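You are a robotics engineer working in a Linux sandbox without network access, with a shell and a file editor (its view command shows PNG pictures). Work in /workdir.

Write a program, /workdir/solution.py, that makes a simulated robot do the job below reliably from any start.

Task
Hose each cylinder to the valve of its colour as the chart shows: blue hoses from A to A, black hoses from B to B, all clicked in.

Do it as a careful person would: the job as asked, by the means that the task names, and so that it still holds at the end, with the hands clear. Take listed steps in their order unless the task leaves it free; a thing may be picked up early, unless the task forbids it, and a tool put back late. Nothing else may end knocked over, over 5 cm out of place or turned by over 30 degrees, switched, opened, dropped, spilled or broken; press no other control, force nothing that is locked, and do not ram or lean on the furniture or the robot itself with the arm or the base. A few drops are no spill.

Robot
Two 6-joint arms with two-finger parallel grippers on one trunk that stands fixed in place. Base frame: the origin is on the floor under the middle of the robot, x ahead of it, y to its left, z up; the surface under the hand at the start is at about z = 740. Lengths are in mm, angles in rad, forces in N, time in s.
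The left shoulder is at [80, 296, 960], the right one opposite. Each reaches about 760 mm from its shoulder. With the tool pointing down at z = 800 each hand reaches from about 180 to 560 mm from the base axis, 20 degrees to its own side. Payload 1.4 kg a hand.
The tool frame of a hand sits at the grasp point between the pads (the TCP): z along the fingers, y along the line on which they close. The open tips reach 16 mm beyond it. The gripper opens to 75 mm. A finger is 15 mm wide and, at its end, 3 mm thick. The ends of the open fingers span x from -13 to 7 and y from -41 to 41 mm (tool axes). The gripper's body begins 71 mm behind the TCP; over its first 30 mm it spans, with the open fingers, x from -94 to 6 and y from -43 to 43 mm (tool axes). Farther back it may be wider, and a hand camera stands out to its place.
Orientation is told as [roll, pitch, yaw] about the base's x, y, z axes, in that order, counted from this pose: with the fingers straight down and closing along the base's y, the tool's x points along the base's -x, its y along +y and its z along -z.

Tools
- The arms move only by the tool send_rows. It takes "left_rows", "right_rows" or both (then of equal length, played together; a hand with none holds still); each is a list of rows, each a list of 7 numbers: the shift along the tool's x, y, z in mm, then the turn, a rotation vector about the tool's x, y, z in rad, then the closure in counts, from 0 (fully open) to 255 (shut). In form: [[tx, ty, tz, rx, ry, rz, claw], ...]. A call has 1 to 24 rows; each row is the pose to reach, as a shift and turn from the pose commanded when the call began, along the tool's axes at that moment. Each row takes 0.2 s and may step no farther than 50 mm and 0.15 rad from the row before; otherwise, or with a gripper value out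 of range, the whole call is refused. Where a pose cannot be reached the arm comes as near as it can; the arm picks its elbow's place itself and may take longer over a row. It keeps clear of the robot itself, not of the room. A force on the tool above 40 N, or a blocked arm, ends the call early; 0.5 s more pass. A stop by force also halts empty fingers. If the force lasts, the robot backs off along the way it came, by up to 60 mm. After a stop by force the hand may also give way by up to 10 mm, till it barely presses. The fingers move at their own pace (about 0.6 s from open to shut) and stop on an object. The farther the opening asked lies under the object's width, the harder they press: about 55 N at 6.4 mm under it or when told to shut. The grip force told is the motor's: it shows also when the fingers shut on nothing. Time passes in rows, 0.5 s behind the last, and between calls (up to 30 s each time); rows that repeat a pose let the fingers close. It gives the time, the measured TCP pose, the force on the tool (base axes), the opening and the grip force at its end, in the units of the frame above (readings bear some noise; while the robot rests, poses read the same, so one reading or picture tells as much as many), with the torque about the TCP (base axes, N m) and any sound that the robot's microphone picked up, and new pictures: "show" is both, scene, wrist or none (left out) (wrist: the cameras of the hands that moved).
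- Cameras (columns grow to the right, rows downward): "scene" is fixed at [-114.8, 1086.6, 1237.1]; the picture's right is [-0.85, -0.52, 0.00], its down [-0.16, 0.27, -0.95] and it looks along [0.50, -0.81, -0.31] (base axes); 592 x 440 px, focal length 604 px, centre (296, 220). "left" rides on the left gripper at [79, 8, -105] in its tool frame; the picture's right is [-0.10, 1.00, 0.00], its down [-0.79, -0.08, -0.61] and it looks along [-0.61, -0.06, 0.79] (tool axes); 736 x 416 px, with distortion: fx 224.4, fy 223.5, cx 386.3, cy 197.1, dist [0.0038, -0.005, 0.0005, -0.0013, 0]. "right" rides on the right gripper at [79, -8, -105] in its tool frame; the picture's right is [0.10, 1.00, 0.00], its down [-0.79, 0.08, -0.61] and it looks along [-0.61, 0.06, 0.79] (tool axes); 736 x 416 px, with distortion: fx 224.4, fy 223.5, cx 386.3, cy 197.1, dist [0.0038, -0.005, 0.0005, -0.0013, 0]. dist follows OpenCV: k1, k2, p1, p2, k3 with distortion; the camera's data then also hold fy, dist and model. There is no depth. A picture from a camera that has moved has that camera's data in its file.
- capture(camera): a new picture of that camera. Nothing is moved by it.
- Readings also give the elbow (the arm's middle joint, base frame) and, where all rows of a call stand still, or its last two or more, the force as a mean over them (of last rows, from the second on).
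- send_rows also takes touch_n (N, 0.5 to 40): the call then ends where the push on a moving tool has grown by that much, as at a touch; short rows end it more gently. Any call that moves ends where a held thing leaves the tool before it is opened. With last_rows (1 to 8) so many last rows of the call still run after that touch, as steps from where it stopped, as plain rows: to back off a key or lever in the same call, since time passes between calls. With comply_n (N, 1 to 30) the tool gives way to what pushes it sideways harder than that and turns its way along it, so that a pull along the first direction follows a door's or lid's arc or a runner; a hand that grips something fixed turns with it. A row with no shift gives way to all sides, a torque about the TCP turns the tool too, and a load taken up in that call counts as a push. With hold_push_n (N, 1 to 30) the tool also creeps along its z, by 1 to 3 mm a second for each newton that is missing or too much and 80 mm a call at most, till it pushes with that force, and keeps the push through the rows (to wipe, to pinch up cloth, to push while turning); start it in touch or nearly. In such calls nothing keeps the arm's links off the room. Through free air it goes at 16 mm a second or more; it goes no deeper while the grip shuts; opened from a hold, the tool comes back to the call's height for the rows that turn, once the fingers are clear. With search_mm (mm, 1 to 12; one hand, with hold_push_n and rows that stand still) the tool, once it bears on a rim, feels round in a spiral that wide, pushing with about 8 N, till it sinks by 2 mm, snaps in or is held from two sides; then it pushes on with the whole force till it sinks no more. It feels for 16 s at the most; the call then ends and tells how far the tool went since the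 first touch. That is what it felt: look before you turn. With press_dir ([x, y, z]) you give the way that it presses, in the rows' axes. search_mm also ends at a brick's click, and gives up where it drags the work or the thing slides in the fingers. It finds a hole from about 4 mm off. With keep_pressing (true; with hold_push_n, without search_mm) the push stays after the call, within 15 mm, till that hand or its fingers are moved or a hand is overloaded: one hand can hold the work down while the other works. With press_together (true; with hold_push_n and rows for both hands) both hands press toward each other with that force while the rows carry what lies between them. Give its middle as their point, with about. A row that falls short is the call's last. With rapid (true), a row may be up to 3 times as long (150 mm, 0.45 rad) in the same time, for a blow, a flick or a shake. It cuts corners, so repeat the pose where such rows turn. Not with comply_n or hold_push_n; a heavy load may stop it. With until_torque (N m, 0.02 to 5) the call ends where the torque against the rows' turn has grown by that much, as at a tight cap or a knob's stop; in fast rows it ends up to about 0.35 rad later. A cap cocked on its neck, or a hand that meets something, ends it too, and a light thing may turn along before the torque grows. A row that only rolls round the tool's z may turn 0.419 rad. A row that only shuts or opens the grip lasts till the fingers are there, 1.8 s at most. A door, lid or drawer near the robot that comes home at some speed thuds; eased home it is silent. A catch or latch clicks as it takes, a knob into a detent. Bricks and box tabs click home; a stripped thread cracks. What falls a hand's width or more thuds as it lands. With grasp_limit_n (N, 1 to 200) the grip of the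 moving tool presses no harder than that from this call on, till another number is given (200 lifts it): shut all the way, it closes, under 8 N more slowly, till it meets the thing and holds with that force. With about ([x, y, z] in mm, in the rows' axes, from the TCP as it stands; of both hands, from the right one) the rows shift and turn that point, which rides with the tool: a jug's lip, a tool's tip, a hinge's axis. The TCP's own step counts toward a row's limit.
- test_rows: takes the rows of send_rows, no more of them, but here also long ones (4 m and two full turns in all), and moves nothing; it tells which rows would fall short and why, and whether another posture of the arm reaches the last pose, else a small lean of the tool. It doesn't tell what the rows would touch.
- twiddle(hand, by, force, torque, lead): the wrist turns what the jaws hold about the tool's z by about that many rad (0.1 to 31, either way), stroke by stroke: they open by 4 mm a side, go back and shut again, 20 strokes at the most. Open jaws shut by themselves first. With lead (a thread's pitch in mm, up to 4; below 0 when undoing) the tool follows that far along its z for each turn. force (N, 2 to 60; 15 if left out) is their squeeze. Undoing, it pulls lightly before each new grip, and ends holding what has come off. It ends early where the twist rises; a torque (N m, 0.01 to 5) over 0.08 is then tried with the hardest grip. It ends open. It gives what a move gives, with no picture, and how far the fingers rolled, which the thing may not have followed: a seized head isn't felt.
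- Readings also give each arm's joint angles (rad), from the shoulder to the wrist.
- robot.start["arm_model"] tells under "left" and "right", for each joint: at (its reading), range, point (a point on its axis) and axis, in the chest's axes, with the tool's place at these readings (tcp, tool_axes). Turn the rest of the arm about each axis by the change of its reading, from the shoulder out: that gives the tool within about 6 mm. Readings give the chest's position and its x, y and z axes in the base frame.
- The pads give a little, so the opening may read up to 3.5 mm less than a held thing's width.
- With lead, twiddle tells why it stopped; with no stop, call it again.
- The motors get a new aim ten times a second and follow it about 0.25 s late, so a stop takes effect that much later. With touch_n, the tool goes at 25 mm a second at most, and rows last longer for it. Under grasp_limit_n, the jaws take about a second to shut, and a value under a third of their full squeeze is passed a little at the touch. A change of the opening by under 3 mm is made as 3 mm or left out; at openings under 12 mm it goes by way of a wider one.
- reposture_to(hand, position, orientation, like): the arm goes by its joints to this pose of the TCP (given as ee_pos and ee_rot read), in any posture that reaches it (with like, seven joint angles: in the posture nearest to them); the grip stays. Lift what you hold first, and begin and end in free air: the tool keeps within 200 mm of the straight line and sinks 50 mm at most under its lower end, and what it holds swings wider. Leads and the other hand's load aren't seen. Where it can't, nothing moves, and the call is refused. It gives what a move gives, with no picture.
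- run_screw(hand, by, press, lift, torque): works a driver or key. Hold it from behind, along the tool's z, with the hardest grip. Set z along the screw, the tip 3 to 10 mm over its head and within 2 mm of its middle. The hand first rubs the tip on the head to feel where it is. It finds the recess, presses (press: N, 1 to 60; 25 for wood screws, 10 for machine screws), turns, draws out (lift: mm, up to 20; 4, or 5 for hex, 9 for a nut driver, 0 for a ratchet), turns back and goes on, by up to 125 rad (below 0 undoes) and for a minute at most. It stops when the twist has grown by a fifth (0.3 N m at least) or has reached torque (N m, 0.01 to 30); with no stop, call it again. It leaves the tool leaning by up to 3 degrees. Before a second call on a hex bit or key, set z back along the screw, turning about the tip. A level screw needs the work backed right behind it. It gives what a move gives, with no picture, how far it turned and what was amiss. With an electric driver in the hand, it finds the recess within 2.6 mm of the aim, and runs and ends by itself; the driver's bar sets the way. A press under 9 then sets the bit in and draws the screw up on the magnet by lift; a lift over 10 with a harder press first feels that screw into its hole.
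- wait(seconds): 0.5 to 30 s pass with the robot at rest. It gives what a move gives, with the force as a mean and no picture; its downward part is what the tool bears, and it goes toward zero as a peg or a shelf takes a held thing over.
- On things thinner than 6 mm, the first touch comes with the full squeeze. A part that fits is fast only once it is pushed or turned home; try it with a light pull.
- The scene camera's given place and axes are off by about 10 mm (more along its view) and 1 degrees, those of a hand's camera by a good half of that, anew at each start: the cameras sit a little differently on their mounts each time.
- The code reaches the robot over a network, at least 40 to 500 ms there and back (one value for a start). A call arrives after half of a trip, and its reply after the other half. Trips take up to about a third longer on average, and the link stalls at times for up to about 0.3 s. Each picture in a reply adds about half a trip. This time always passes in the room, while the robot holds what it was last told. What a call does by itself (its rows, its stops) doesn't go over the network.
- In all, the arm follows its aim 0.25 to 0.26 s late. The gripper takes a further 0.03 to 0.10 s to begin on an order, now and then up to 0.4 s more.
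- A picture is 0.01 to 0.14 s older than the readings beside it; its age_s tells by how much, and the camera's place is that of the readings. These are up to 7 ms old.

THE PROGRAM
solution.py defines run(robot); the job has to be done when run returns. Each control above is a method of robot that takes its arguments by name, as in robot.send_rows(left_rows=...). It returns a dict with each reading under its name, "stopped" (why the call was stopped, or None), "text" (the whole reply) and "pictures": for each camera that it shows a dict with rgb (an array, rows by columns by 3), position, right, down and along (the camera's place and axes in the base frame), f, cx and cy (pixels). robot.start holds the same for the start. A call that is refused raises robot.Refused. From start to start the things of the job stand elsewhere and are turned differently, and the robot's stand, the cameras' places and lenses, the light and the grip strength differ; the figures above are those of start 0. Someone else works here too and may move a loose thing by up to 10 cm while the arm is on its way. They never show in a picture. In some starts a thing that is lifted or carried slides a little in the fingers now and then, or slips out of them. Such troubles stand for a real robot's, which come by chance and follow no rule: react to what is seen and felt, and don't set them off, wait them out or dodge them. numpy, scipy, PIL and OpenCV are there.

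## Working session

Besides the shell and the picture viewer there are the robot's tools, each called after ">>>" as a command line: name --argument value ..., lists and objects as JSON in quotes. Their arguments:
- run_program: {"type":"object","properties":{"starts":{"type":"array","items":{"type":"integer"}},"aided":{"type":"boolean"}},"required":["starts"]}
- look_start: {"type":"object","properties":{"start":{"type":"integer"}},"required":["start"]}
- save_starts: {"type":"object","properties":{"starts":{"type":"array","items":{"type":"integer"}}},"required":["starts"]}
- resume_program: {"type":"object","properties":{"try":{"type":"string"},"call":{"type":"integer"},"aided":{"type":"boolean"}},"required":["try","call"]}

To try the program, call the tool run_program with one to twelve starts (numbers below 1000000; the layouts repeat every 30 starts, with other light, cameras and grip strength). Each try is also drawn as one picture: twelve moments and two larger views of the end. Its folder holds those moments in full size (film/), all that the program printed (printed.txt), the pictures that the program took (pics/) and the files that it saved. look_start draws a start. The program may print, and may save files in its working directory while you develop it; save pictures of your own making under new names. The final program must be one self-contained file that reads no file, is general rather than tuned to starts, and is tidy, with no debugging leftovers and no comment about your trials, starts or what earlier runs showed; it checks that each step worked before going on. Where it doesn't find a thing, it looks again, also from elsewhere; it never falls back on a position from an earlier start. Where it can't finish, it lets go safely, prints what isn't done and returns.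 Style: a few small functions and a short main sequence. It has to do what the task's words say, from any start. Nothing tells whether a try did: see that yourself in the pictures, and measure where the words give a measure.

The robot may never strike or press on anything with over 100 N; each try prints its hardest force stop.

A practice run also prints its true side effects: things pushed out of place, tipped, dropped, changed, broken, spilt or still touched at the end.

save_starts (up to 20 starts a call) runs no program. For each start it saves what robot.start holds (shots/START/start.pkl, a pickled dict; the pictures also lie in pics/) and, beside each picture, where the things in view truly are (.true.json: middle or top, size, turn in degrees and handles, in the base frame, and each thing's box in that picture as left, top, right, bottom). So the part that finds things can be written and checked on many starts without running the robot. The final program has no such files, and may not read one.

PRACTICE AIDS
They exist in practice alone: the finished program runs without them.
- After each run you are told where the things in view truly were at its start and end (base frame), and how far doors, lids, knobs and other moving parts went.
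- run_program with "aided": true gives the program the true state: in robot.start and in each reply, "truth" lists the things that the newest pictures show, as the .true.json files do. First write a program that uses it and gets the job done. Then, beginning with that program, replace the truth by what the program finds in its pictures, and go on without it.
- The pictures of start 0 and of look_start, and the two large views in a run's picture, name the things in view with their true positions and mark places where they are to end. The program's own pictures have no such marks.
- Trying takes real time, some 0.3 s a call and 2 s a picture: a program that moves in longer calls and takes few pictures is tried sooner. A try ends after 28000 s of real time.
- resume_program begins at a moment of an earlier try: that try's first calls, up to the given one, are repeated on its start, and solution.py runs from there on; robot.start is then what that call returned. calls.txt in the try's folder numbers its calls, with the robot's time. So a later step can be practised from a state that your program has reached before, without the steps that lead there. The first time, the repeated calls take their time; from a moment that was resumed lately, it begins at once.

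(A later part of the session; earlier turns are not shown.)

>>> run_program --starts '[182,187,188,190,191,194,196,200,204,202,206,183]' --aided true

```text
start 182: the program ran to its end; ended at 1206 s after 906 calls; force stops 1, the hardest at 40 N; side effects: none; picture: runs/057_start182/film.png
truly, at the start (base frame, mm): blue air hose middle [237.0, 303.0, 744.0]; blue hose plug middle [238.0, 199.0, 746.0], turned 18.0 degrees; blue hose plug middle [297.0, 218.0, 746.0], turned 18.0 degrees; blue air hose middle [401.0, 349.0, 744.0]; blue hose plug middle [366.0, 252.0, 746.0], turned -3.0 degrees; blue hose plug middle [428.0, 249.0, 746.0], turned -3.0 degrees; blue air hose middle [547.0, 326.0, 744.0]; blue hose plug middle [520.0, 227.0, 746.0], turned 2.0 degrees; blue hose plug middle [582.0, 229.0, 746.0], turned 2.0 degrees; black air hose middle [238.0, -300.0, 744.0]; black hose plug middle [237.0, -196.0, 746.0], turned -17.0 degrees; black hose plug middle [296.0, -214.0, 747.0], turned -17.0 degrees; black air hose middle [345.0, -395.0, 744.0]; black hose plug middle [293.0, -306.0, 746.0], turned 13.0 degrees; black hose plug middle [354.0, -292.0, 746.0], turned 13.0 degrees; black air hose middle [473.0, -432.0, 744.0]
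truly, at the end (base frame, mm): blue air hose middle [368.0, 32.0, 880.0]; blue hose plug middle [344.0, -44.0, 788.0], turned -30.0 degrees; blue hose plug middle [400.0, 94.0, 788.0], turned 36.0 degrees; blue air hose middle [407.0, 28.0, 875.0]; blue hose plug middle [345.0, 94.0, 788.0], turned -174.0 degrees; blue hose plug middle [456.0, -44.0, 788.0], turned 170.0 degrees; blue air hose middle [420.0, 20.0, 877.0]; blue hose plug middle [456.0, 94.0, 787.0], turned -154.0 degrees; blue hose plug middle [400.0, -45.0, 787.0], turned 136.0 degrees; black air hose middle [406.0, -43.0, 872.0]; black hose plug middle [456.0, -139.0, 787.0], turned 168.0 degrees; black hose plug middle [345.0, 42.0, 788.0], turned -152.0 degrees; black air hose middle [421.0, -48.0, 872.0]; black hose plug middle [400.0, -139.0, 788.0], turned 175.0 degrees; black hose plug middle [456.0, 42.0, 788.0], turned -178.0 degrees; black air hose middle [361.0, -46.0, 854.0]

start 187: the program ran to its end; ended at 1752 s after 1078 calls; force stops 1, the hardest at 40 N; side effects: none; picture: runs/057_start187/film.png
truly, at the start (base frame, mm): blue air hose middle [241.0, 350.0, 744.0]; blue hose plug middle [239.0, 247.0, 746.0], turned 17.0 degrees; blue hose plug middle [299.0, 265.0, 746.0], turned 17.0 degrees; blue air hose middle [419.0, 368.0, 744.0]; blue hose plug middle [375.0, 275.0, 746.0], turned -7.0 degrees; blue hose plug middle [437.0, 267.0, 746.0], turned -7.0 degrees; blue air hose middle [546.0, 250.0, 744.0]; blue hose plug middle [554.0, 148.0, 746.0], turned 22.0 degrees; blue hose plug middle [612.0, 171.0, 746.0], turned 22.0 degrees; black air hose middle [229.0, -262.0, 744.0]; black hose plug middle [203.0, -162.0, 746.0], turned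 -3.0 degrees; black hose plug middle [265.0, -165.0, 746.0], turned -3.0 degrees; black air hose middle [434.0, -414.0, 746.0]; black hose plug middle [378.0, -325.0, 747.0], turned 18.0 degrees; black hose plug middle [422.0, -319.0, 747.0], turned 26.0 degrees; black air hose middle [457.0, -353.0, 750.0]
truly, at the end (base frame, mm): blue air hose middle [422.0, 448.0, 761.0]; blue air hose middle [414.0, 24.0, 877.0]; blue hose plug middle [456.0, 94.0, 788.0], turned -152.0 degrees; blue hose plug middle [400.0, -45.0, 788.0], turned 150.0 degrees; blue air hose middle [412.0, 28.0, 875.0]; blue hose plug middle [346.0, 95.0, 788.0], turned -176.0 degrees; blue hose plug middle [456.0, -45.0, 787.0], turned 171.0 degrees; black air hose middle [411.0, -39.0, 873.0]; black hose plug middle [456.0, 42.0, 788.0], turned -168.0 degrees; black hose plug middle [400.0, -139.0, 788.0], turned -171.0 degrees; black air hose middle [375.0, -45.0, 872.0]; black hose plug middle [344.0, -139.0, 788.0], turned 175.0 degrees; black hose plug middle [400.0, 42.0, 787.0], turned -171.0 degrees; black air hose middle [394.0, -54.0, 871.0]; black hose plug middle [456.0, -139.0, 788.0], turned 165.0 degrees; black hose plug middle [345.0, 42.0, 788.0], turned -146.0 degrees
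TimeoutError

start 188: the program ran to its end; ended at 1688 s after 1199 calls; force stops 3, the hardest at 40 N; side effects: none; picture: runs/057_start188/film.png
truly, at the start (base frame, mm): blue air hose middle [349.0, 483.0, 744.0]; blue hose plug middle [334.0, 381.0, 746.0], turned 9.0 degrees; blue hose plug middle [395.0, 391.0, 746.0], turned 9.0 degrees; blue air hose middle [365.0, 388.0, 747.0]; blue hose plug middle [336.0, 289.0, 746.0], turned 6.0 degrees; blue hose plug middle [398.0, 295.0, 746.0], turned 5.0 degrees; blue air hose middle [623.0, 399.0, 744.0]; blue hose plug middle [561.0, 317.0, 746.0], turned -19.0 degrees; blue hose plug middle [620.0, 296.0, 746.0], turned -19.0 degrees; black air hose middle [244.0, -184.0, 744.0]; black hose plug middle [229.0, -81.0, 746.0], turned -10.0 degrees; black hose plug middle [291.0, -92.0, 746.0], turned -9.0 degrees; black air hose middle [404.0, -313.0, 744.0]; black hose plug middle [361.0, -219.0, 746.0], turned 7.0 degrees; black hose plug middle [423.0, -211.0, 746.0], turned 7.0 degrees; black air hose middle [497.0, -273.0, 744.0]
truly, at the end (base frame, mm): blue air hose middle [403.0, 126.0, 878.0]; blue hose plug middle [456.0, 56.0, 788.0], turned 180.0 degrees; blue hose plug middle [345.0, 195.0, 788.0], turned 173.0 degrees; blue air hose middle [413.0, 125.0, 859.0]; blue hose plug middle [400.0, 55.0, 788.0], turned 143.0 degrees; blue hose plug middle [456.0, 194.0, 788.0], turned -155.0 degrees; blue air hose middle [371.0, 125.0, 880.0]; blue hose plug middle [400.0, 194.0, 788.0], turned -144.0 degrees; blue hose plug middle [344.0, 55.0, 787.0], turned 149.0 degrees; black air hose middle [431.0, 55.0, 874.0]; black hose plug middle [400.0, -39.0, 788.0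], turned 174.0 degrees; black hose plug middle [456.0, 142.0, 788.0], turned 174.0 degrees; black air hose middle [375.0, 53.0, 873.0]; black hose plug middle [344.0, -39.0, 788.0], turned 177.0 degrees; black hose plug middle [400.0, 142.0, 788.0], turned -168.0 degrees; black air hose middle [394.0, 42.0, 869.0]

start 190: the program ran to its end; ended at 1356 s after 895 calls; force stops 1, the hardest at 40 N; side effects: none; picture: runs/057_start190/film.png
truly, at the start (base frame, mm): blue air hose middle [322.0, 320.0, 744.0]; blue hose plug middle [266.0, 234.0, 746.0], turned -15.0 degrees; blue hose plug middle [325.0, 217.0, 746.0], turned -15.0 degrees; blue air hose middle [419.0, 368.0, 744.0]; blue hose plug middle [365.0, 281.0, 746.0], turned -14.0 degrees; blue hose plug middle [425.0, 265.0, 746.0], turned -14.0 degrees; blue air hose middle [586.0, 302.0, 744.0]; blue hose plug middle [510.0, 232.0, 746.0], turned -30.0 degrees; blue hose plug middle [563.0, 201.0, 746.0], turned -30.0 degrees; black air hose middle [226.0, -376.0, 744.0]; black hose plug middle [247.0, -275.0, 746.0], turned -29.0 degrees; black hose plug middle [301.0, -306.0, 746.0], turned -29.0 degrees; black air hose middle [358.0, -360.0, 744.0]; black hose plug middle [377.0, -258.0, 746.0], turned -28.0 degrees; black hose plug middle [431.0, -287.0, 746.0], turned -28.0 degrees; black air hose middle [479.0, -379.0, 744.0]
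truly, at the end (base frame, mm): blue air hose middle [426.0, 22.0, 878.0]; blue hose plug middle [456.0, 94.0, 787.0], turned -151.0 degrees; blue hose plug middle [400.0, -46.0, 787.0], turned 151.0 degrees; blue air hose middle [406.0, 25.0, 876.0]; blue hose plug middle [345.0, 94.0, 788.0], turned -172.0 degrees; blue hose plug middle [455.0, -45.0, 788.0], turned 173.0 degrees; blue air hose middle [371.0, 29.0, 880.0]; blue hose plug middle [401.0, 94.0, 788.0], turned -143.0 degrees; blue hose plug middle [344.0, -44.0, 788.0], turned 138.0 degrees; black air hose middle [406.0, -39.0, 872.0]; black hose plug middle [456.0, -139.0, 788.0], turned 169.0 degrees; black hose plug middle [344.0, 42.0, 787.0], turned -136.0 degrees; black air hose middle [421.0, -46.0, 872.0]; black hose plug middle [400.0, -139.0, 788.0], turned 175.0 degrees; black hose plug middle [456.0, 42.0, 787.0], turned 179.0 degrees; black air hose middle [364.0, -45.0, 874.0]

start 191: the program ran to its end; ended at 1269 s after 951 calls; force stops 0; side effects: none; picture: runs/057_start191/film.png
truly, at the start (base frame, mm): blue air hose middle [327.0, 316.0, 745.0]; blue hose plug middle [247.0, 258.0, 746.0], turned -37.0 degrees; blue hose plug middle [280.0, 226.0, 746.0], turned -44.0 degrees; blue air hose middle [372.0, 308.0, 745.0]; blue hose plug middle [354.0, 209.0, 747.0], turned 8.0 degrees; blue hose plug middle [413.0, 211.0, 746.0], turned 8.0 degrees; blue air hose middle [562.0, 287.0, 744.0]; blue hose plug middle [502.0, 202.0, 746.0], turned -17.0 degrees; blue hose plug middle [562.0, 184.0, 746.0], turned -18.0 degrees; black air hose middle [237.0, -344.0, 744.0]; black hose plug middle [203.0, -245.0, 746.0], turned 2.0 degrees; black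 hose plug middle [265.0, -246.0, 746.0], turned 2.0 degrees; black air hose middle [290.0, -329.0, 750.0]; black hose plug middle [372.0, -277.0, 748.0], turned 134.0 degrees; black hose plug middle [378.0, -299.0, 747.0], turned 97.0 degrees; black air hose middle [507.0, -396.0, 744.0]
truly, at the end (base frame, mm): blue air hose middle [405.0, 28.0, 879.0]; blue hose plug middle [346.0, 94.0, 788.0], turned -5.0 degrees; blue hose plug middle [456.0, -45.0, 787.0], turned 1.0 degrees; blue air hose middle [383.0, 27.0, 877.0]; blue hose plug middle [400.0, 95.0, 787.0], turned -143.0 degrees; blue hose plug middle [344.0, -45.0, 787.0], turned 145.0 degrees; blue air hose middle [428.0, 30.0, 878.0]; blue hose plug middle [456.0, 94.0, 787.0], turned -154.0 degrees; blue hose plug middle [400.0, -45.0, 787.0], turned 140.0 degrees; black air hose middle [379.0, -49.0, 870.0]; black hose plug middle [344.0, -140.0, 788.0], turned 179.0 degrees; black hose plug middle [400.0, 42.0, 788.0], turned -178.0 degrees; black air hose middle [393.0, -53.0, 873.0]; black hose plug middle [344.0, 42.0, 788.0], turned 29.0 degrees; black hose plug middle [456.0, -139.0, 788.0], turned -11.0 degrees; black air hose middle [428.0, -45.0, 873.0]

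start 194: the program ran to its end; ended at 1135 s after 867 calls; force stops 0; side effects: none; picture: runs/057_start194/film.png
truly, at the start (base frame, mm): blue air hose middle [239.0, 360.0, 746.0]; blue hose plug middle [206.0, 273.0, 748.0], turned 148.0 degrees; blue hose plug middle [231.0, 264.0, 747.0], turned -174.0 degrees; blue air hose middle [332.0, 320.0, 744.0]; blue hose plug middle [348.0, 218.0, 746.0], turned 27.0 degrees; blue hose plug middle [404.0, 246.0, 746.0], turned 26.0 degrees; blue air hose middle [472.0, 364.0, 744.0]; blue hose plug middle [448.0, 264.0, 746.0], turned 4.0 degrees; blue hose plug middle [510.0, 268.0, 746.0], turned 4.0 degrees; black air hose middle [256.0, -409.0, 746.0]; black hose plug middle [232.0, -310.0, 747.0], turned -4.0 degrees; black hose plug middle [290.0, -312.0, 747.0], turned -3.0 degrees; black air hose middle [279.0, -331.0, 744.0]; black hose plug middle [282.0, -227.0, 746.0], turned -19.0 degrees; black hose plug middle [341.0, -248.0, 746.0], turned -19.0 degrees; black air hose middle [483.0, -336.0, 744.0]
truly, at the end (base frame, mm): blue air hose middle [372.0, 29.0, 880.0]; blue hose plug middle [344.0, -45.0, 787.0], turned -30.0 degrees; blue hose plug middle [401.0, 94.0, 788.0], turned 36.0 degrees; blue air hose middle [409.0, 25.0, 873.0]; blue hose plug middle [400.0, -44.0, 788.0], turned 130.0 degrees; blue hose plug middle [455.0, 94.0, 788.0], turned -160.0 degrees; blue air hose middle [410.0, 23.0, 873.0]; blue hose plug middle [345.0, 94.0, 788.0], turned -174.0 degrees; blue hose plug middle [456.0, -45.0, 787.0], turned 170.0 degrees; black air hose middle [394.0, -59.0, 870.0]; black hose plug middle [456.0, -140.0, 787.0], turned 168.0 degrees; black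 hose plug middle [345.0, 41.0, 788.0], turned -142.0 degrees; black air hose middle [373.0, -47.0, 872.0]; black hose plug middle [344.0, -139.0, 788.0], turned 175.0 degrees; black hose plug middle [400.0, 42.0, 788.0], turned -163.0 degrees; black air hose middle [410.0, -39.0, 873.0]

start 196: the program ran to its end; ended at 1806 s after 1047 calls; force stops 0; side effects: none; picture: runs/057_start196/film.png
truly, at the start (base frame, mm): blue air hose middle [292.0, 435.0, 744.0]; blue hose plug middle [248.0, 342.0, 746.0], turned -8.0 degrees; blue hose plug middle [309.0, 333.0, 746.0], turned -8.0 degrees; blue air hose middle [376.0, 422.0, 744.0]; blue hose plug middle [349.0, 323.0, 746.0], turned 2.0 degrees; blue hose plug middle [411.0, 325.0, 746.0], turned 2.0 degrees; blue air hose middle [488.0, 452.0, 744.0]; blue hose plug middle [447.0, 357.0, 746.0], turned -6.0 degrees; blue hose plug middle [509.0, 351.0, 746.0], turned -6.0 degrees; black air hose middle [267.0, -255.0, 745.0]; black hose plug middle [200.0, -177.0, 747.0], turned 25.0 degrees; black hose plug middle [243.0, -160.0, 746.0], turned 32.0 degrees; black air hose middle [298.0, -241.0, 747.0]; black hose plug middle [322.0, -148.0, 747.0], turned -30.0 degrees; black hose plug middle [349.0, -153.0, 747.0], turned -16.0 degrees; black air hose middle [545.0, -276.0, 744.0]
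truly, at the end (base frame, mm): blue air hose middle [362.0, 125.0, 869.0]; blue hose plug middle [345.0, 56.0, 788.0], turned 140.0 degrees; blue hose plug middle [400.0, 194.0, 788.0], turned -147.0 degrees; blue air hose middle [400.0, 123.0, 873.0]; blue hose plug middle [345.0, 195.0, 788.0], turned -177.0 degrees; blue hose plug middle [456.0, 55.0, 787.0], turned 172.0 degrees; blue air hose middle [425.0, 126.0, 879.0]; blue hose plug middle [456.0, 194.0, 788.0], turned -154.0 degrees; blue hose plug middle [400.0, 55.0, 787.0], turned 142.0 degrees; black air hose middle [373.0, 48.0, 872.0]; black hose plug middle [400.0, 142.0, 787.0], turned 14.0 degrees; black hose plug middle [344.0, -39.0, 788.0], turned -2.0 degrees; black air hose middle [416.0, 51.0, 870.0]; black hose plug middle [400.0, -39.0, 788.0], turned 172.0 degrees; black hose plug middle [456.0, 142.0, 788.0], turned -177.0 degrees; black air hose middle [398.0, 54.0, 872.0]

start 200: the program ran to its end; ended at 1261 s after 862 calls; force stops 1, the hardest at 40 N; side effects: none; picture: runs/057_start200/film.png
truly, at the start (base frame, mm): blue air hose middle [303.0, 255.0, 744.0]; blue hose plug middle [237.0, 176.0, 746.0], turned -22.0 degrees; blue hose plug middle [294.0, 153.0, 747.0], turned -22.0 degrees; blue air hose middle [404.0, 314.0, 744.0]; blue hose plug middle [360.0, 220.0, 746.0], turned -8.0 degrees; blue hose plug middle [421.0, 212.0, 746.0], turned -8.0 degrees; blue air hose middle [496.0, 337.0, 744.0]; blue hose plug middle [499.0, 233.0, 746.0], turned 19.0 degrees; blue hose plug middle [558.0, 254.0, 746.0], turned 19.0 degrees; black air hose middle [240.0, -313.0, 744.0]; black hose plug middle [231.0, -210.0, 746.0], turned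 -12.0 degrees; black hose plug middle [292.0, -223.0, 746.0], turned -12.0 degrees; black air hose middle [371.0, -400.0, 744.0]; black hose plug middle [308.0, -317.0, 746.0], turned 20.0 degrees; black hose plug middle [367.0, -297.0, 746.0], turned 20.0 degrees; black air hose middle [496.0, -339.0, 744.0]
truly, at the end (base frame, mm): blue air hose middle [425.0, 27.0, 880.0]; blue hose plug middle [456.0, 94.0, 788.0], turned -153.0 degrees; blue hose plug middle [400.0, -45.0, 787.0], turned 145.0 degrees; blue air hose middle [399.0, 21.0, 874.0]; blue hose plug middle [345.0, 94.0, 788.0], turned -171.0 degrees; blue hose plug middle [455.0, -45.0, 787.0], turned 179.0 degrees; blue air hose middle [378.0, 22.0, 880.0]; blue hose plug middle [401.0, 94.0, 788.0], turned -146.0 degrees; blue hose plug middle [344.0, -45.0, 787.0], turned 141.0 degrees; black air hose middle [405.0, -45.0, 872.0]; black hose plug middle [456.0, -140.0, 787.0], turned 169.0 degrees; black hose plug middle [345.0, 42.0, 788.0], turned -150.0 degrees; black air hose middle [374.0, -45.0, 870.0]; black hose plug middle [344.0, -139.0, 787.0], turned 176.0 degrees; black hose plug middle [400.0, 42.0, 787.0], turned -170.0 degrees; black air hose middle [417.0, -47.0, 871.0]

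start 204: the program ran to its end; ended at 1449 s after 1135 calls; force stops 0; side effects: none; picture: runs/057_start204/film.png
truly, at the start (base frame, mm): blue air hose middle [225.0, 390.0, 744.0]; blue hose plug middle [180.0, 298.0, 746.0], turned -9.0 degrees; blue hose plug middle [241.0, 288.0, 746.0], turned -9.0 degrees; blue air hose middle [448.0, 398.0, 744.0]; blue hose plug middle [372.0, 328.0, 746.0], turned -30.0 degrees; blue hose plug middle [426.0, 297.0, 746.0], turned -30.0 degrees; blue air hose middle [552.0, 393.0, 744.0]; blue hose plug middle [476.0, 323.0, 746.0], turned -30.0 degrees; blue hose plug middle [530.0, 293.0, 746.0], turned -30.0 degrees; black air hose middle [231.0, -225.0, 744.0]; black hose plug middle [212.0, -123.0, 746.0], turned -7.0 degrees; black hose plug middle [273.0, -131.0, 746.0], turned -7.0 degrees; black air hose middle [355.0, -309.0, 744.0]; black hose plug middle [305.0, -219.0, 746.0], turned 11.0 degrees; black hose plug middle [366.0, -206.0, 746.0], turned 11.0 degrees; black air hose middle [470.0, -332.0, 744.0]
truly, at the end (base frame, mm): blue air hose middle [420.0, 130.0, 869.0]; blue hose plug middle [345.0, 194.0, 788.0], turned -171.0 degrees; blue hose plug middle [456.0, 55.0, 788.0], turned 175.0 degrees; blue air hose middle [419.0, 125.0, 879.0]; blue hose plug middle [456.0, 194.0, 788.0], turned -154.0 degrees; blue hose plug middle [400.0, 55.0, 787.0], turned 145.0 degrees; blue air hose middle [371.0, 126.0, 880.0]; blue hose plug middle [401.0, 194.0, 788.0], turned -148.0 degrees; blue hose plug middle [344.0, 55.0, 787.0], turned 158.0 degrees; black air hose middle [417.0, 60.0, 875.0]; black hose plug middle [456.0, 142.0, 788.0], turned -166.0 degrees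; black hose plug middle [400.0, -39.0, 788.0], turned -178.0 degrees; black air hose middle [374.0, 52.0, 860.0]; black hose plug middle [344.0, -39.0, 788.0], turned 175.0 degrees; black hose plug middle [400.0, 142.0, 788.0], turned -162.0 degrees; black air hose middle [396.0, 51.0, 872.0]

start 202: the program ran to its end; ended at 1654 s after 1280 calls; force stops 0; side effects: none; picture: runs/057_start202/film.png
truly, at the start (base frame, mm): blue air hose middle [271.0, 387.0, 744.0]; blue hose plug middle [291.0, 286.0, 746.0], turned 29.0 degrees; blue hose plug middle [345.0, 315.0, 746.0], turned 29.0 degrees; blue air hose middle [444.0, 395.0, 744.0]; blue hose plug middle [393.0, 305.0, 746.0], turned -12.0 degrees; blue hose plug middle [454.0, 292.0, 746.0], turned -12.0 degrees; blue air hose middle [607.0, 438.0, 744.0]; blue hose plug middle [546.0, 355.0, 746.0], turned -19.0 degrees; blue hose plug middle [605.0, 335.0, 746.0], turned -19.0 degrees; black air hose middle [288.0, -302.0, 744.0]; black hose plug middle [256.0, -204.0, 746.0], turned 0.0 degrees; black hose plug middle [318.0, -204.0, 746.0], turned 0.0 degrees; black air hose middle [448.0, -251.0, 746.0]; black hose plug middle [428.0, -150.0, 746.0], turned -6.0 degrees; black hose plug middle [489.0, -155.0, 746.0], turned -7.0 degrees; black air hose middle [485.0, -311.0, 744.0]
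truly, at the end (base frame, mm): blue air hose middle [466.0, 124.0, 875.0]; blue hose plug middle [506.0, 194.0, 787.0], turned -154.0 degrees; blue hose plug middle [450.0, 55.0, 787.0], turned 157.0 degrees; blue air hose middle [451.0, 127.0, 875.0]; blue hose plug middle [395.0, 194.0, 788.0], turned -176.0 degrees; blue hose plug middle [506.0, 56.0, 788.0], turned -177.0 degrees; blue air hose middle [431.0, 123.0, 880.0]; blue hose plug middle [450.0, 194.0, 788.0], turned -145.0 degrees; blue hose plug middle [394.0, 55.0, 787.0], turned 142.0 degrees; black air hose middle [469.0, 56.0, 872.0]; black hose plug middle [450.0, -39.0, 788.0], turned 175.0 degrees; black hose plug middle [506.0, 142.0, 788.0], turned 169.0 degrees; black air hose middle [423.0, 54.0, 874.0]; black hose plug middle [394.0, -39.0, 788.0], turned 174.0 degrees; black hose plug middle [450.0, 142.0, 788.0], turned 176.0 degrees; black air hose middle [442.0, 37.0, 866.0]

start 206: the program ran to its end; ended at 1419 s after 938 calls; force stops 0; side effects: none; picture: runs/057_start206/film.png
truly, at the start (base frame, mm): blue air hose middle [310.0, 399.0, 751.0]; blue hose plug middle [257.0, 313.0, 746.0], turned -15.0 degrees; blue hose plug middle [317.0, 297.0, 747.0], turned -15.0 degrees; blue air hose middle [330.0, 476.0, 744.0]; blue hose plug middle [345.0, 374.0, 746.0], turned 26.0 degrees; blue hose plug middle [401.0, 401.0, 746.0], turned 26.0 degrees; blue air hose middle [556.0, 496.0, 744.0]; blue hose plug middle [522.0, 399.0, 746.0], turned -2.0 degrees; blue hose plug middle [584.0, 397.0, 746.0], turned -2.0 degrees; black air hose middle [323.0, -129.0, 747.0]; black hose plug middle [252.0, -57.0, 746.0], turned 30.0 degrees; black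 hose plug middle [306.0, -26.0, 746.0], turned 30.0 degrees; black air hose middle [372.0, -215.0, 744.0]; black hose plug middle [369.0, -112.0, 746.0], turned -16.0 degrees; black hose plug middle [429.0, -129.0, 746.0], turned -16.0 degrees; black air hose middle [491.0, -281.0, 744.0]
truly, at the end (base frame, mm): blue air hose middle [469.0, 182.0, 868.0]; blue hose plug middle [395.0, 244.0, 788.0], turned -163.0 degrees; blue hose plug middle [506.0, 106.0, 788.0], turned -174.0 degrees; blue air hose middle [470.0, 174.0, 879.0]; blue hose plug middle [506.0, 244.0, 787.0], turned -153.0 degrees; blue hose plug middle [450.0, 105.0, 787.0], turned 156.0 degrees; blue air hose middle [419.0, 179.0, 879.0]; blue hose plug middle [450.0, 244.0, 788.0], turned -144.0 degrees; blue hose plug middle [394.0, 105.0, 787.0], turned 137.0 degrees; black air hose middle [416.0, 101.0, 876.0]; black hose plug middle [450.0, 192.0, 788.0], turned -166.0 degrees; black hose plug middle [394.0, 10.0, 788.0], turned -179.0 degrees; black air hose middle [452.0, 109.0, 873.0]; black hose plug middle [505.0, 11.0, 788.0], turned 167.0 degrees; black hose plug middle [395.0, 192.0, 788.0], turned -125.0 degrees; black air hose middle [460.0, 107.0, 871.0]

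start 183: the program ran to its end; ended at 1578 s after 1086 calls; force stops 2, the hardest at 40 N; side effects: none; picture: runs/057_start183/film.png
truly, at the start (base frame, mm): blue air hose middle [322.0, 179.0, 744.0]; blue hose plug middle [257.0, 100.0, 746.0], turned -24.0 degrees; blue hose plug middle [314.0, 75.0, 746.0], turned -24.0 degrees; blue air hose middle [473.0, 321.0, 744.0]; blue hose plug middle [408.0, 245.0, 746.0], turned -27.0 degrees; blue hose plug middle [463.0, 216.0, 746.0], turned -27.0 degrees; blue air hose middle [563.0, 377.0, 744.0]; blue hose plug middle [504.0, 292.0, 746.0], turned -17.0 degrees; blue hose plug middle [563.0, 273.0, 746.0], turned -17.0 degrees; black air hose middle [308.0, -332.0, 744.0]; black hose plug middle [267.0, -238.0, 746.0], turned 6.0 degrees; black hose plug middle [328.0, -231.0, 746.0], turned 6.0 degrees; black air hose middle [461.0, -418.0, 744.0]; black hose plug middle [423.0, -322.0, 746.0], turned 4.0 degrees; black hose plug middle [485.0, -317.0, 746.0], turned 4.0 degrees; black air hose middle [614.0, -383.0, 744.0]
truly, at the end (base frame, mm): blue air hose middle [479.0, 26.0, 880.0]; blue hose plug middle [506.0, 94.0, 787.0], turned -153.0 degrees; blue hose plug middle [450.0, -45.0, 787.0], turned 157.0 degrees; blue air hose middle [453.0, 23.0, 874.0]; blue hose plug middle [394.0, 94.0, 788.0], turned -177.0 degrees; blue hose plug middle [505.0, -45.0, 787.0], turned -176.0 degrees; blue air hose middle [431.0, 22.0, 880.0]; blue hose plug middle [450.0, 94.0, 788.0], turned -144.0 degrees; blue hose plug middle [395.0, -45.0, 788.0], turned 143.0 degrees; black air hose middle [476.0, -50.0, 870.0]; black hose plug middle [450.0, -140.0, 788.0],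 turned 172.0 degrees; black hose plug middle [506.0, 42.0, 788.0], turned 167.0 degrees; black air hose middle [436.0, -48.0, 870.0]; black hose plug middle [394.0, -140.0, 787.0], turned 177.0 degrees; black hose plug middle [450.0, 42.0, 788.0], turned 161.0 degrees; black air hose middle [457.0, -49.0, 872.0]
```

```bash
cd /workdir/dev; cp -r /workdir/dev /workdir/dev_bak_057; python3 ev.py 057 | cut -c1-600; grep -h "NOTE empty" ../runs/057_*/notes.txt | wc -l;  grep "NOTE empty ." ../runs/057_*/notes.txt
```

```text
182 1201s 
   (9,7)@41 ok (8,6)@157 ok (5,3)@283 D ok (0,10)@430 ok (1,11)@566 D ok (4,2)@716 D2 P T r+ l+ R* L. L* =OK <empty>
183 1573s 
   (9,7)@43 ok (8,6)@159 D ok (5,3)@307 D !gone@339 ok (0,10)@469 D ok (1,11)@611 P !pick@625 D P T l+2 r+ L.2 l- landed at [ 3.454  2.9 @766 !port@809 T l+ r+ L* R* =OK 
   (4,2)@921 D ok <empty>
187 1748s 
   (9,7)@41 ok (8,6)@160 P T r+ l+ R.5 r+ R.5 !port@330 T !take@350 T !take@375 !stand@388 !STOP@396 ok (5,3)@538 D ok (0,10)@686 D ok (1,11)@846 D P T l+ r+ L. L* R* =OK 
   (4,2)@1002 D2 !pinch@1076
188 1684s 
   (9,7)@38 D2 ok (8,6)@198 D2 ok (5,3)@373 D ok (0,10)@524 ok (1,11)@651 P T l+ r+ L.5 l-5 !port@917 T l+ r+ L* R* =OK 
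   (4,2)@1035 D ok <empty>
190 1351s 
   (9,7)@40 ok (8,6)@156 D ok (5,3)@298 ok (0,10)@429 ok (1,11)@549 D2 ok (4,2)@714 D ok <empty>
191 1264s 
   (9,7)@43 ok (8,6)@170 P T r+ l+ R* L. L* =OK 
   (5,3)@292 D2 ok (4,2)@462 D P T r+ l+ R* L. L* =OK 
   (0,10)@601 D !STOP@620 D P T r+ l+ R* L. L* =OK 
   (1,11)@777 D P T l+ r+ L.2 L* R. R* =OK <empty>
194 1130s 
   (9,7)@40 ok (8,6)@162 ok (5,3)@286 D P T l+ r+ L. L* R* =OK 
   (0,10)@438 ok (1,11)@561 ok (4,2)@693 D ok <empty>
196 1801s 
   (9,7)@38 D ok (8,6)@171 ok (5,3)@305 D P T l+ r+ L* R. R* =OK 
   (4,2)@470 D2 P T !take@559 T !take@584 T !take@609 P T r+ l+ R. R* L* =OK 
   (0,10)@742 ok (1,11)@869 D ok <empty>
200 1256s 
   (9,7)@43 ok (8,6)@159 D ok (5,3)@302 ok (0,10)@429 D ok (1,11)@568 D ok (4,2)@710 ok <empty>
202 1650s 
   (9,7)@40 ok (8,6)@155 ok (5,3)@283 D ok (0,10)@441 P T r+ l- l+ R* L* =OK 
   (1,11)@586 P T l+2 r+ L.5 landed at [ 0.395 -4.99@708 !port@751 T l+ r+ L.4 landed at [ 3.973 -1.73@843 !port@886 T !take@906 T !take@927 !stand@940 D P T l+ r+ R* =OK 
   (4,2)@1115 D ok <empty>
204 1445s 
   (9,7)@38 ok (8,6)@151 ok (5,3)@276 P T l+ r+ L. L* R* =OK 
   (0,10)@398 D ok (1,11)@549 P T l+ r+ L.5 l+ landed at [ 4.592 -5.19@663 !port@706 T l+ r+ L.5 l- l+ landed at [ 5.753 -3.50@835 !port@878 T l+ r+ L* R. R* =OK 
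   (4,2)@987 D ok <empty>
206 1414s 
   (9,7)@44 P T l+ r+ L* R. R* =OK 
   (8,6)@165 D ok (5,3)@313 D P T l+ r+ L* R. R* =OK 
   (0,10)@459 D P T r+ l+ R.2 R* L* =OK 
   (1,11)@614 D ok (4,2)@767 D ok <empty>
11
```

```bash
cd /workdir/dev; ls; cat all.sh; wc -l a_geom.py b_kin.py c_arm.py d_plate.py e_plugs.py f_fetch.py g_take.py h_insert.py i_main.py x_help.py z_dev.py x_lim.py
```

```text
a_geom.py
all.sh
b_kin.py
base.py
build.sh
c_arm.py
cam.py
coll.pkl
d_plate.py
e1.py
e10.py
e11.py
e12.py
e13.py
e14.py
e15.py
e16.py
e17.py
e18.py
e19.py
e2.py
e20.py
e21.py
e22.py
e23.py
e24.py
e25.py
e26.py
e27.py
e28.py
e29.py
e3.py
e30.py
e31.py
e32.py
e33.py
e4.py
e5.py
e6.py
e7.py
e8.py
e9.py
e_plugs.py
e_probe.py
e_res.py
e_two.py
ed.py
ed100.py
ev.py
f_fetch.py
g_take.py
h0.py
h_insert.py
i_main.py
model.py
n.sh
obs.pkl
old_fetch.txt
old_insert.txt
old_plugs.py
p1.py
p2.py
p3.py
p4.py
p5.py
p6.py
p7.py
p8.py
restore.py
ring0.py
t1.py
t10.py
t100.py
t101.py
t102.py
t103.py
t104.py
t105.py
t106.py
t107.py
t108.py
t109.py
t11.py
t110.py
t111.py
t112.py
t12.py
t13.py
t14.py
t15.py
t16.py
t17.py
t18.py
t19.py
t2.py
t20.py
t21.py
t22.py
t23.py
t24.py
t25.py
t26.py
t27.py
t3.py
t30.py
t31.py
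t32.py
t33.py
t34.py
t35.py
t36.py
t37.py
t38.py
t39.py
t4.py
t40.py
t41.py
t42.py
t43.py
t44.py
t45.py
t46.py
t47.py
t48.py
t49.py
t5.py
t50.py
t51.py
t52.py
t53.py
t54.py
t55.py
t56.py
t57.py
t58.py
t59.py
t6.py
t60.py
t61.py
t62.py
t63.py
t64.py
t65.py
t66.py
t67.py
t68.py
t69.py
t7.py
t70.py
t71.py
t72.py
t73.py
t74.py
t75.py
t76.py
t77.py
t78.py
t79.py
t8.py
t80.py
t81.py
t82.py
t83.py
t84.py
t85.py
t86.py
t87.py
t88.py
t89.py
t9.py
t90.py
t91.py
t92.py
t93.py
t94.py
t95.py
t96.py
t97.py
t98.py
t99.py
view.py
x_help.py
x_lim.py
x_rep.py
x_state.py
z_dev.py
#!/bin/bash
cd /workdir/dev; ./build.sh a_geom.py b_kin.py c_arm.py d_plate.py e_plugs.py f_fetch.py g_take.py h_insert.py i_main.py x_help.py "$@"
  148 a_geom.py
   47 b_kin.py
  214 c_arm.py
  226 d_plate.py
  141 e_plugs.py
  238 f_fetch.py
  101 g_take.py
  294 h_insert.py
   94 i_main.py
   12 x_help.py
   35 z_dev.py
    1 x_lim.py
 1551 total
```

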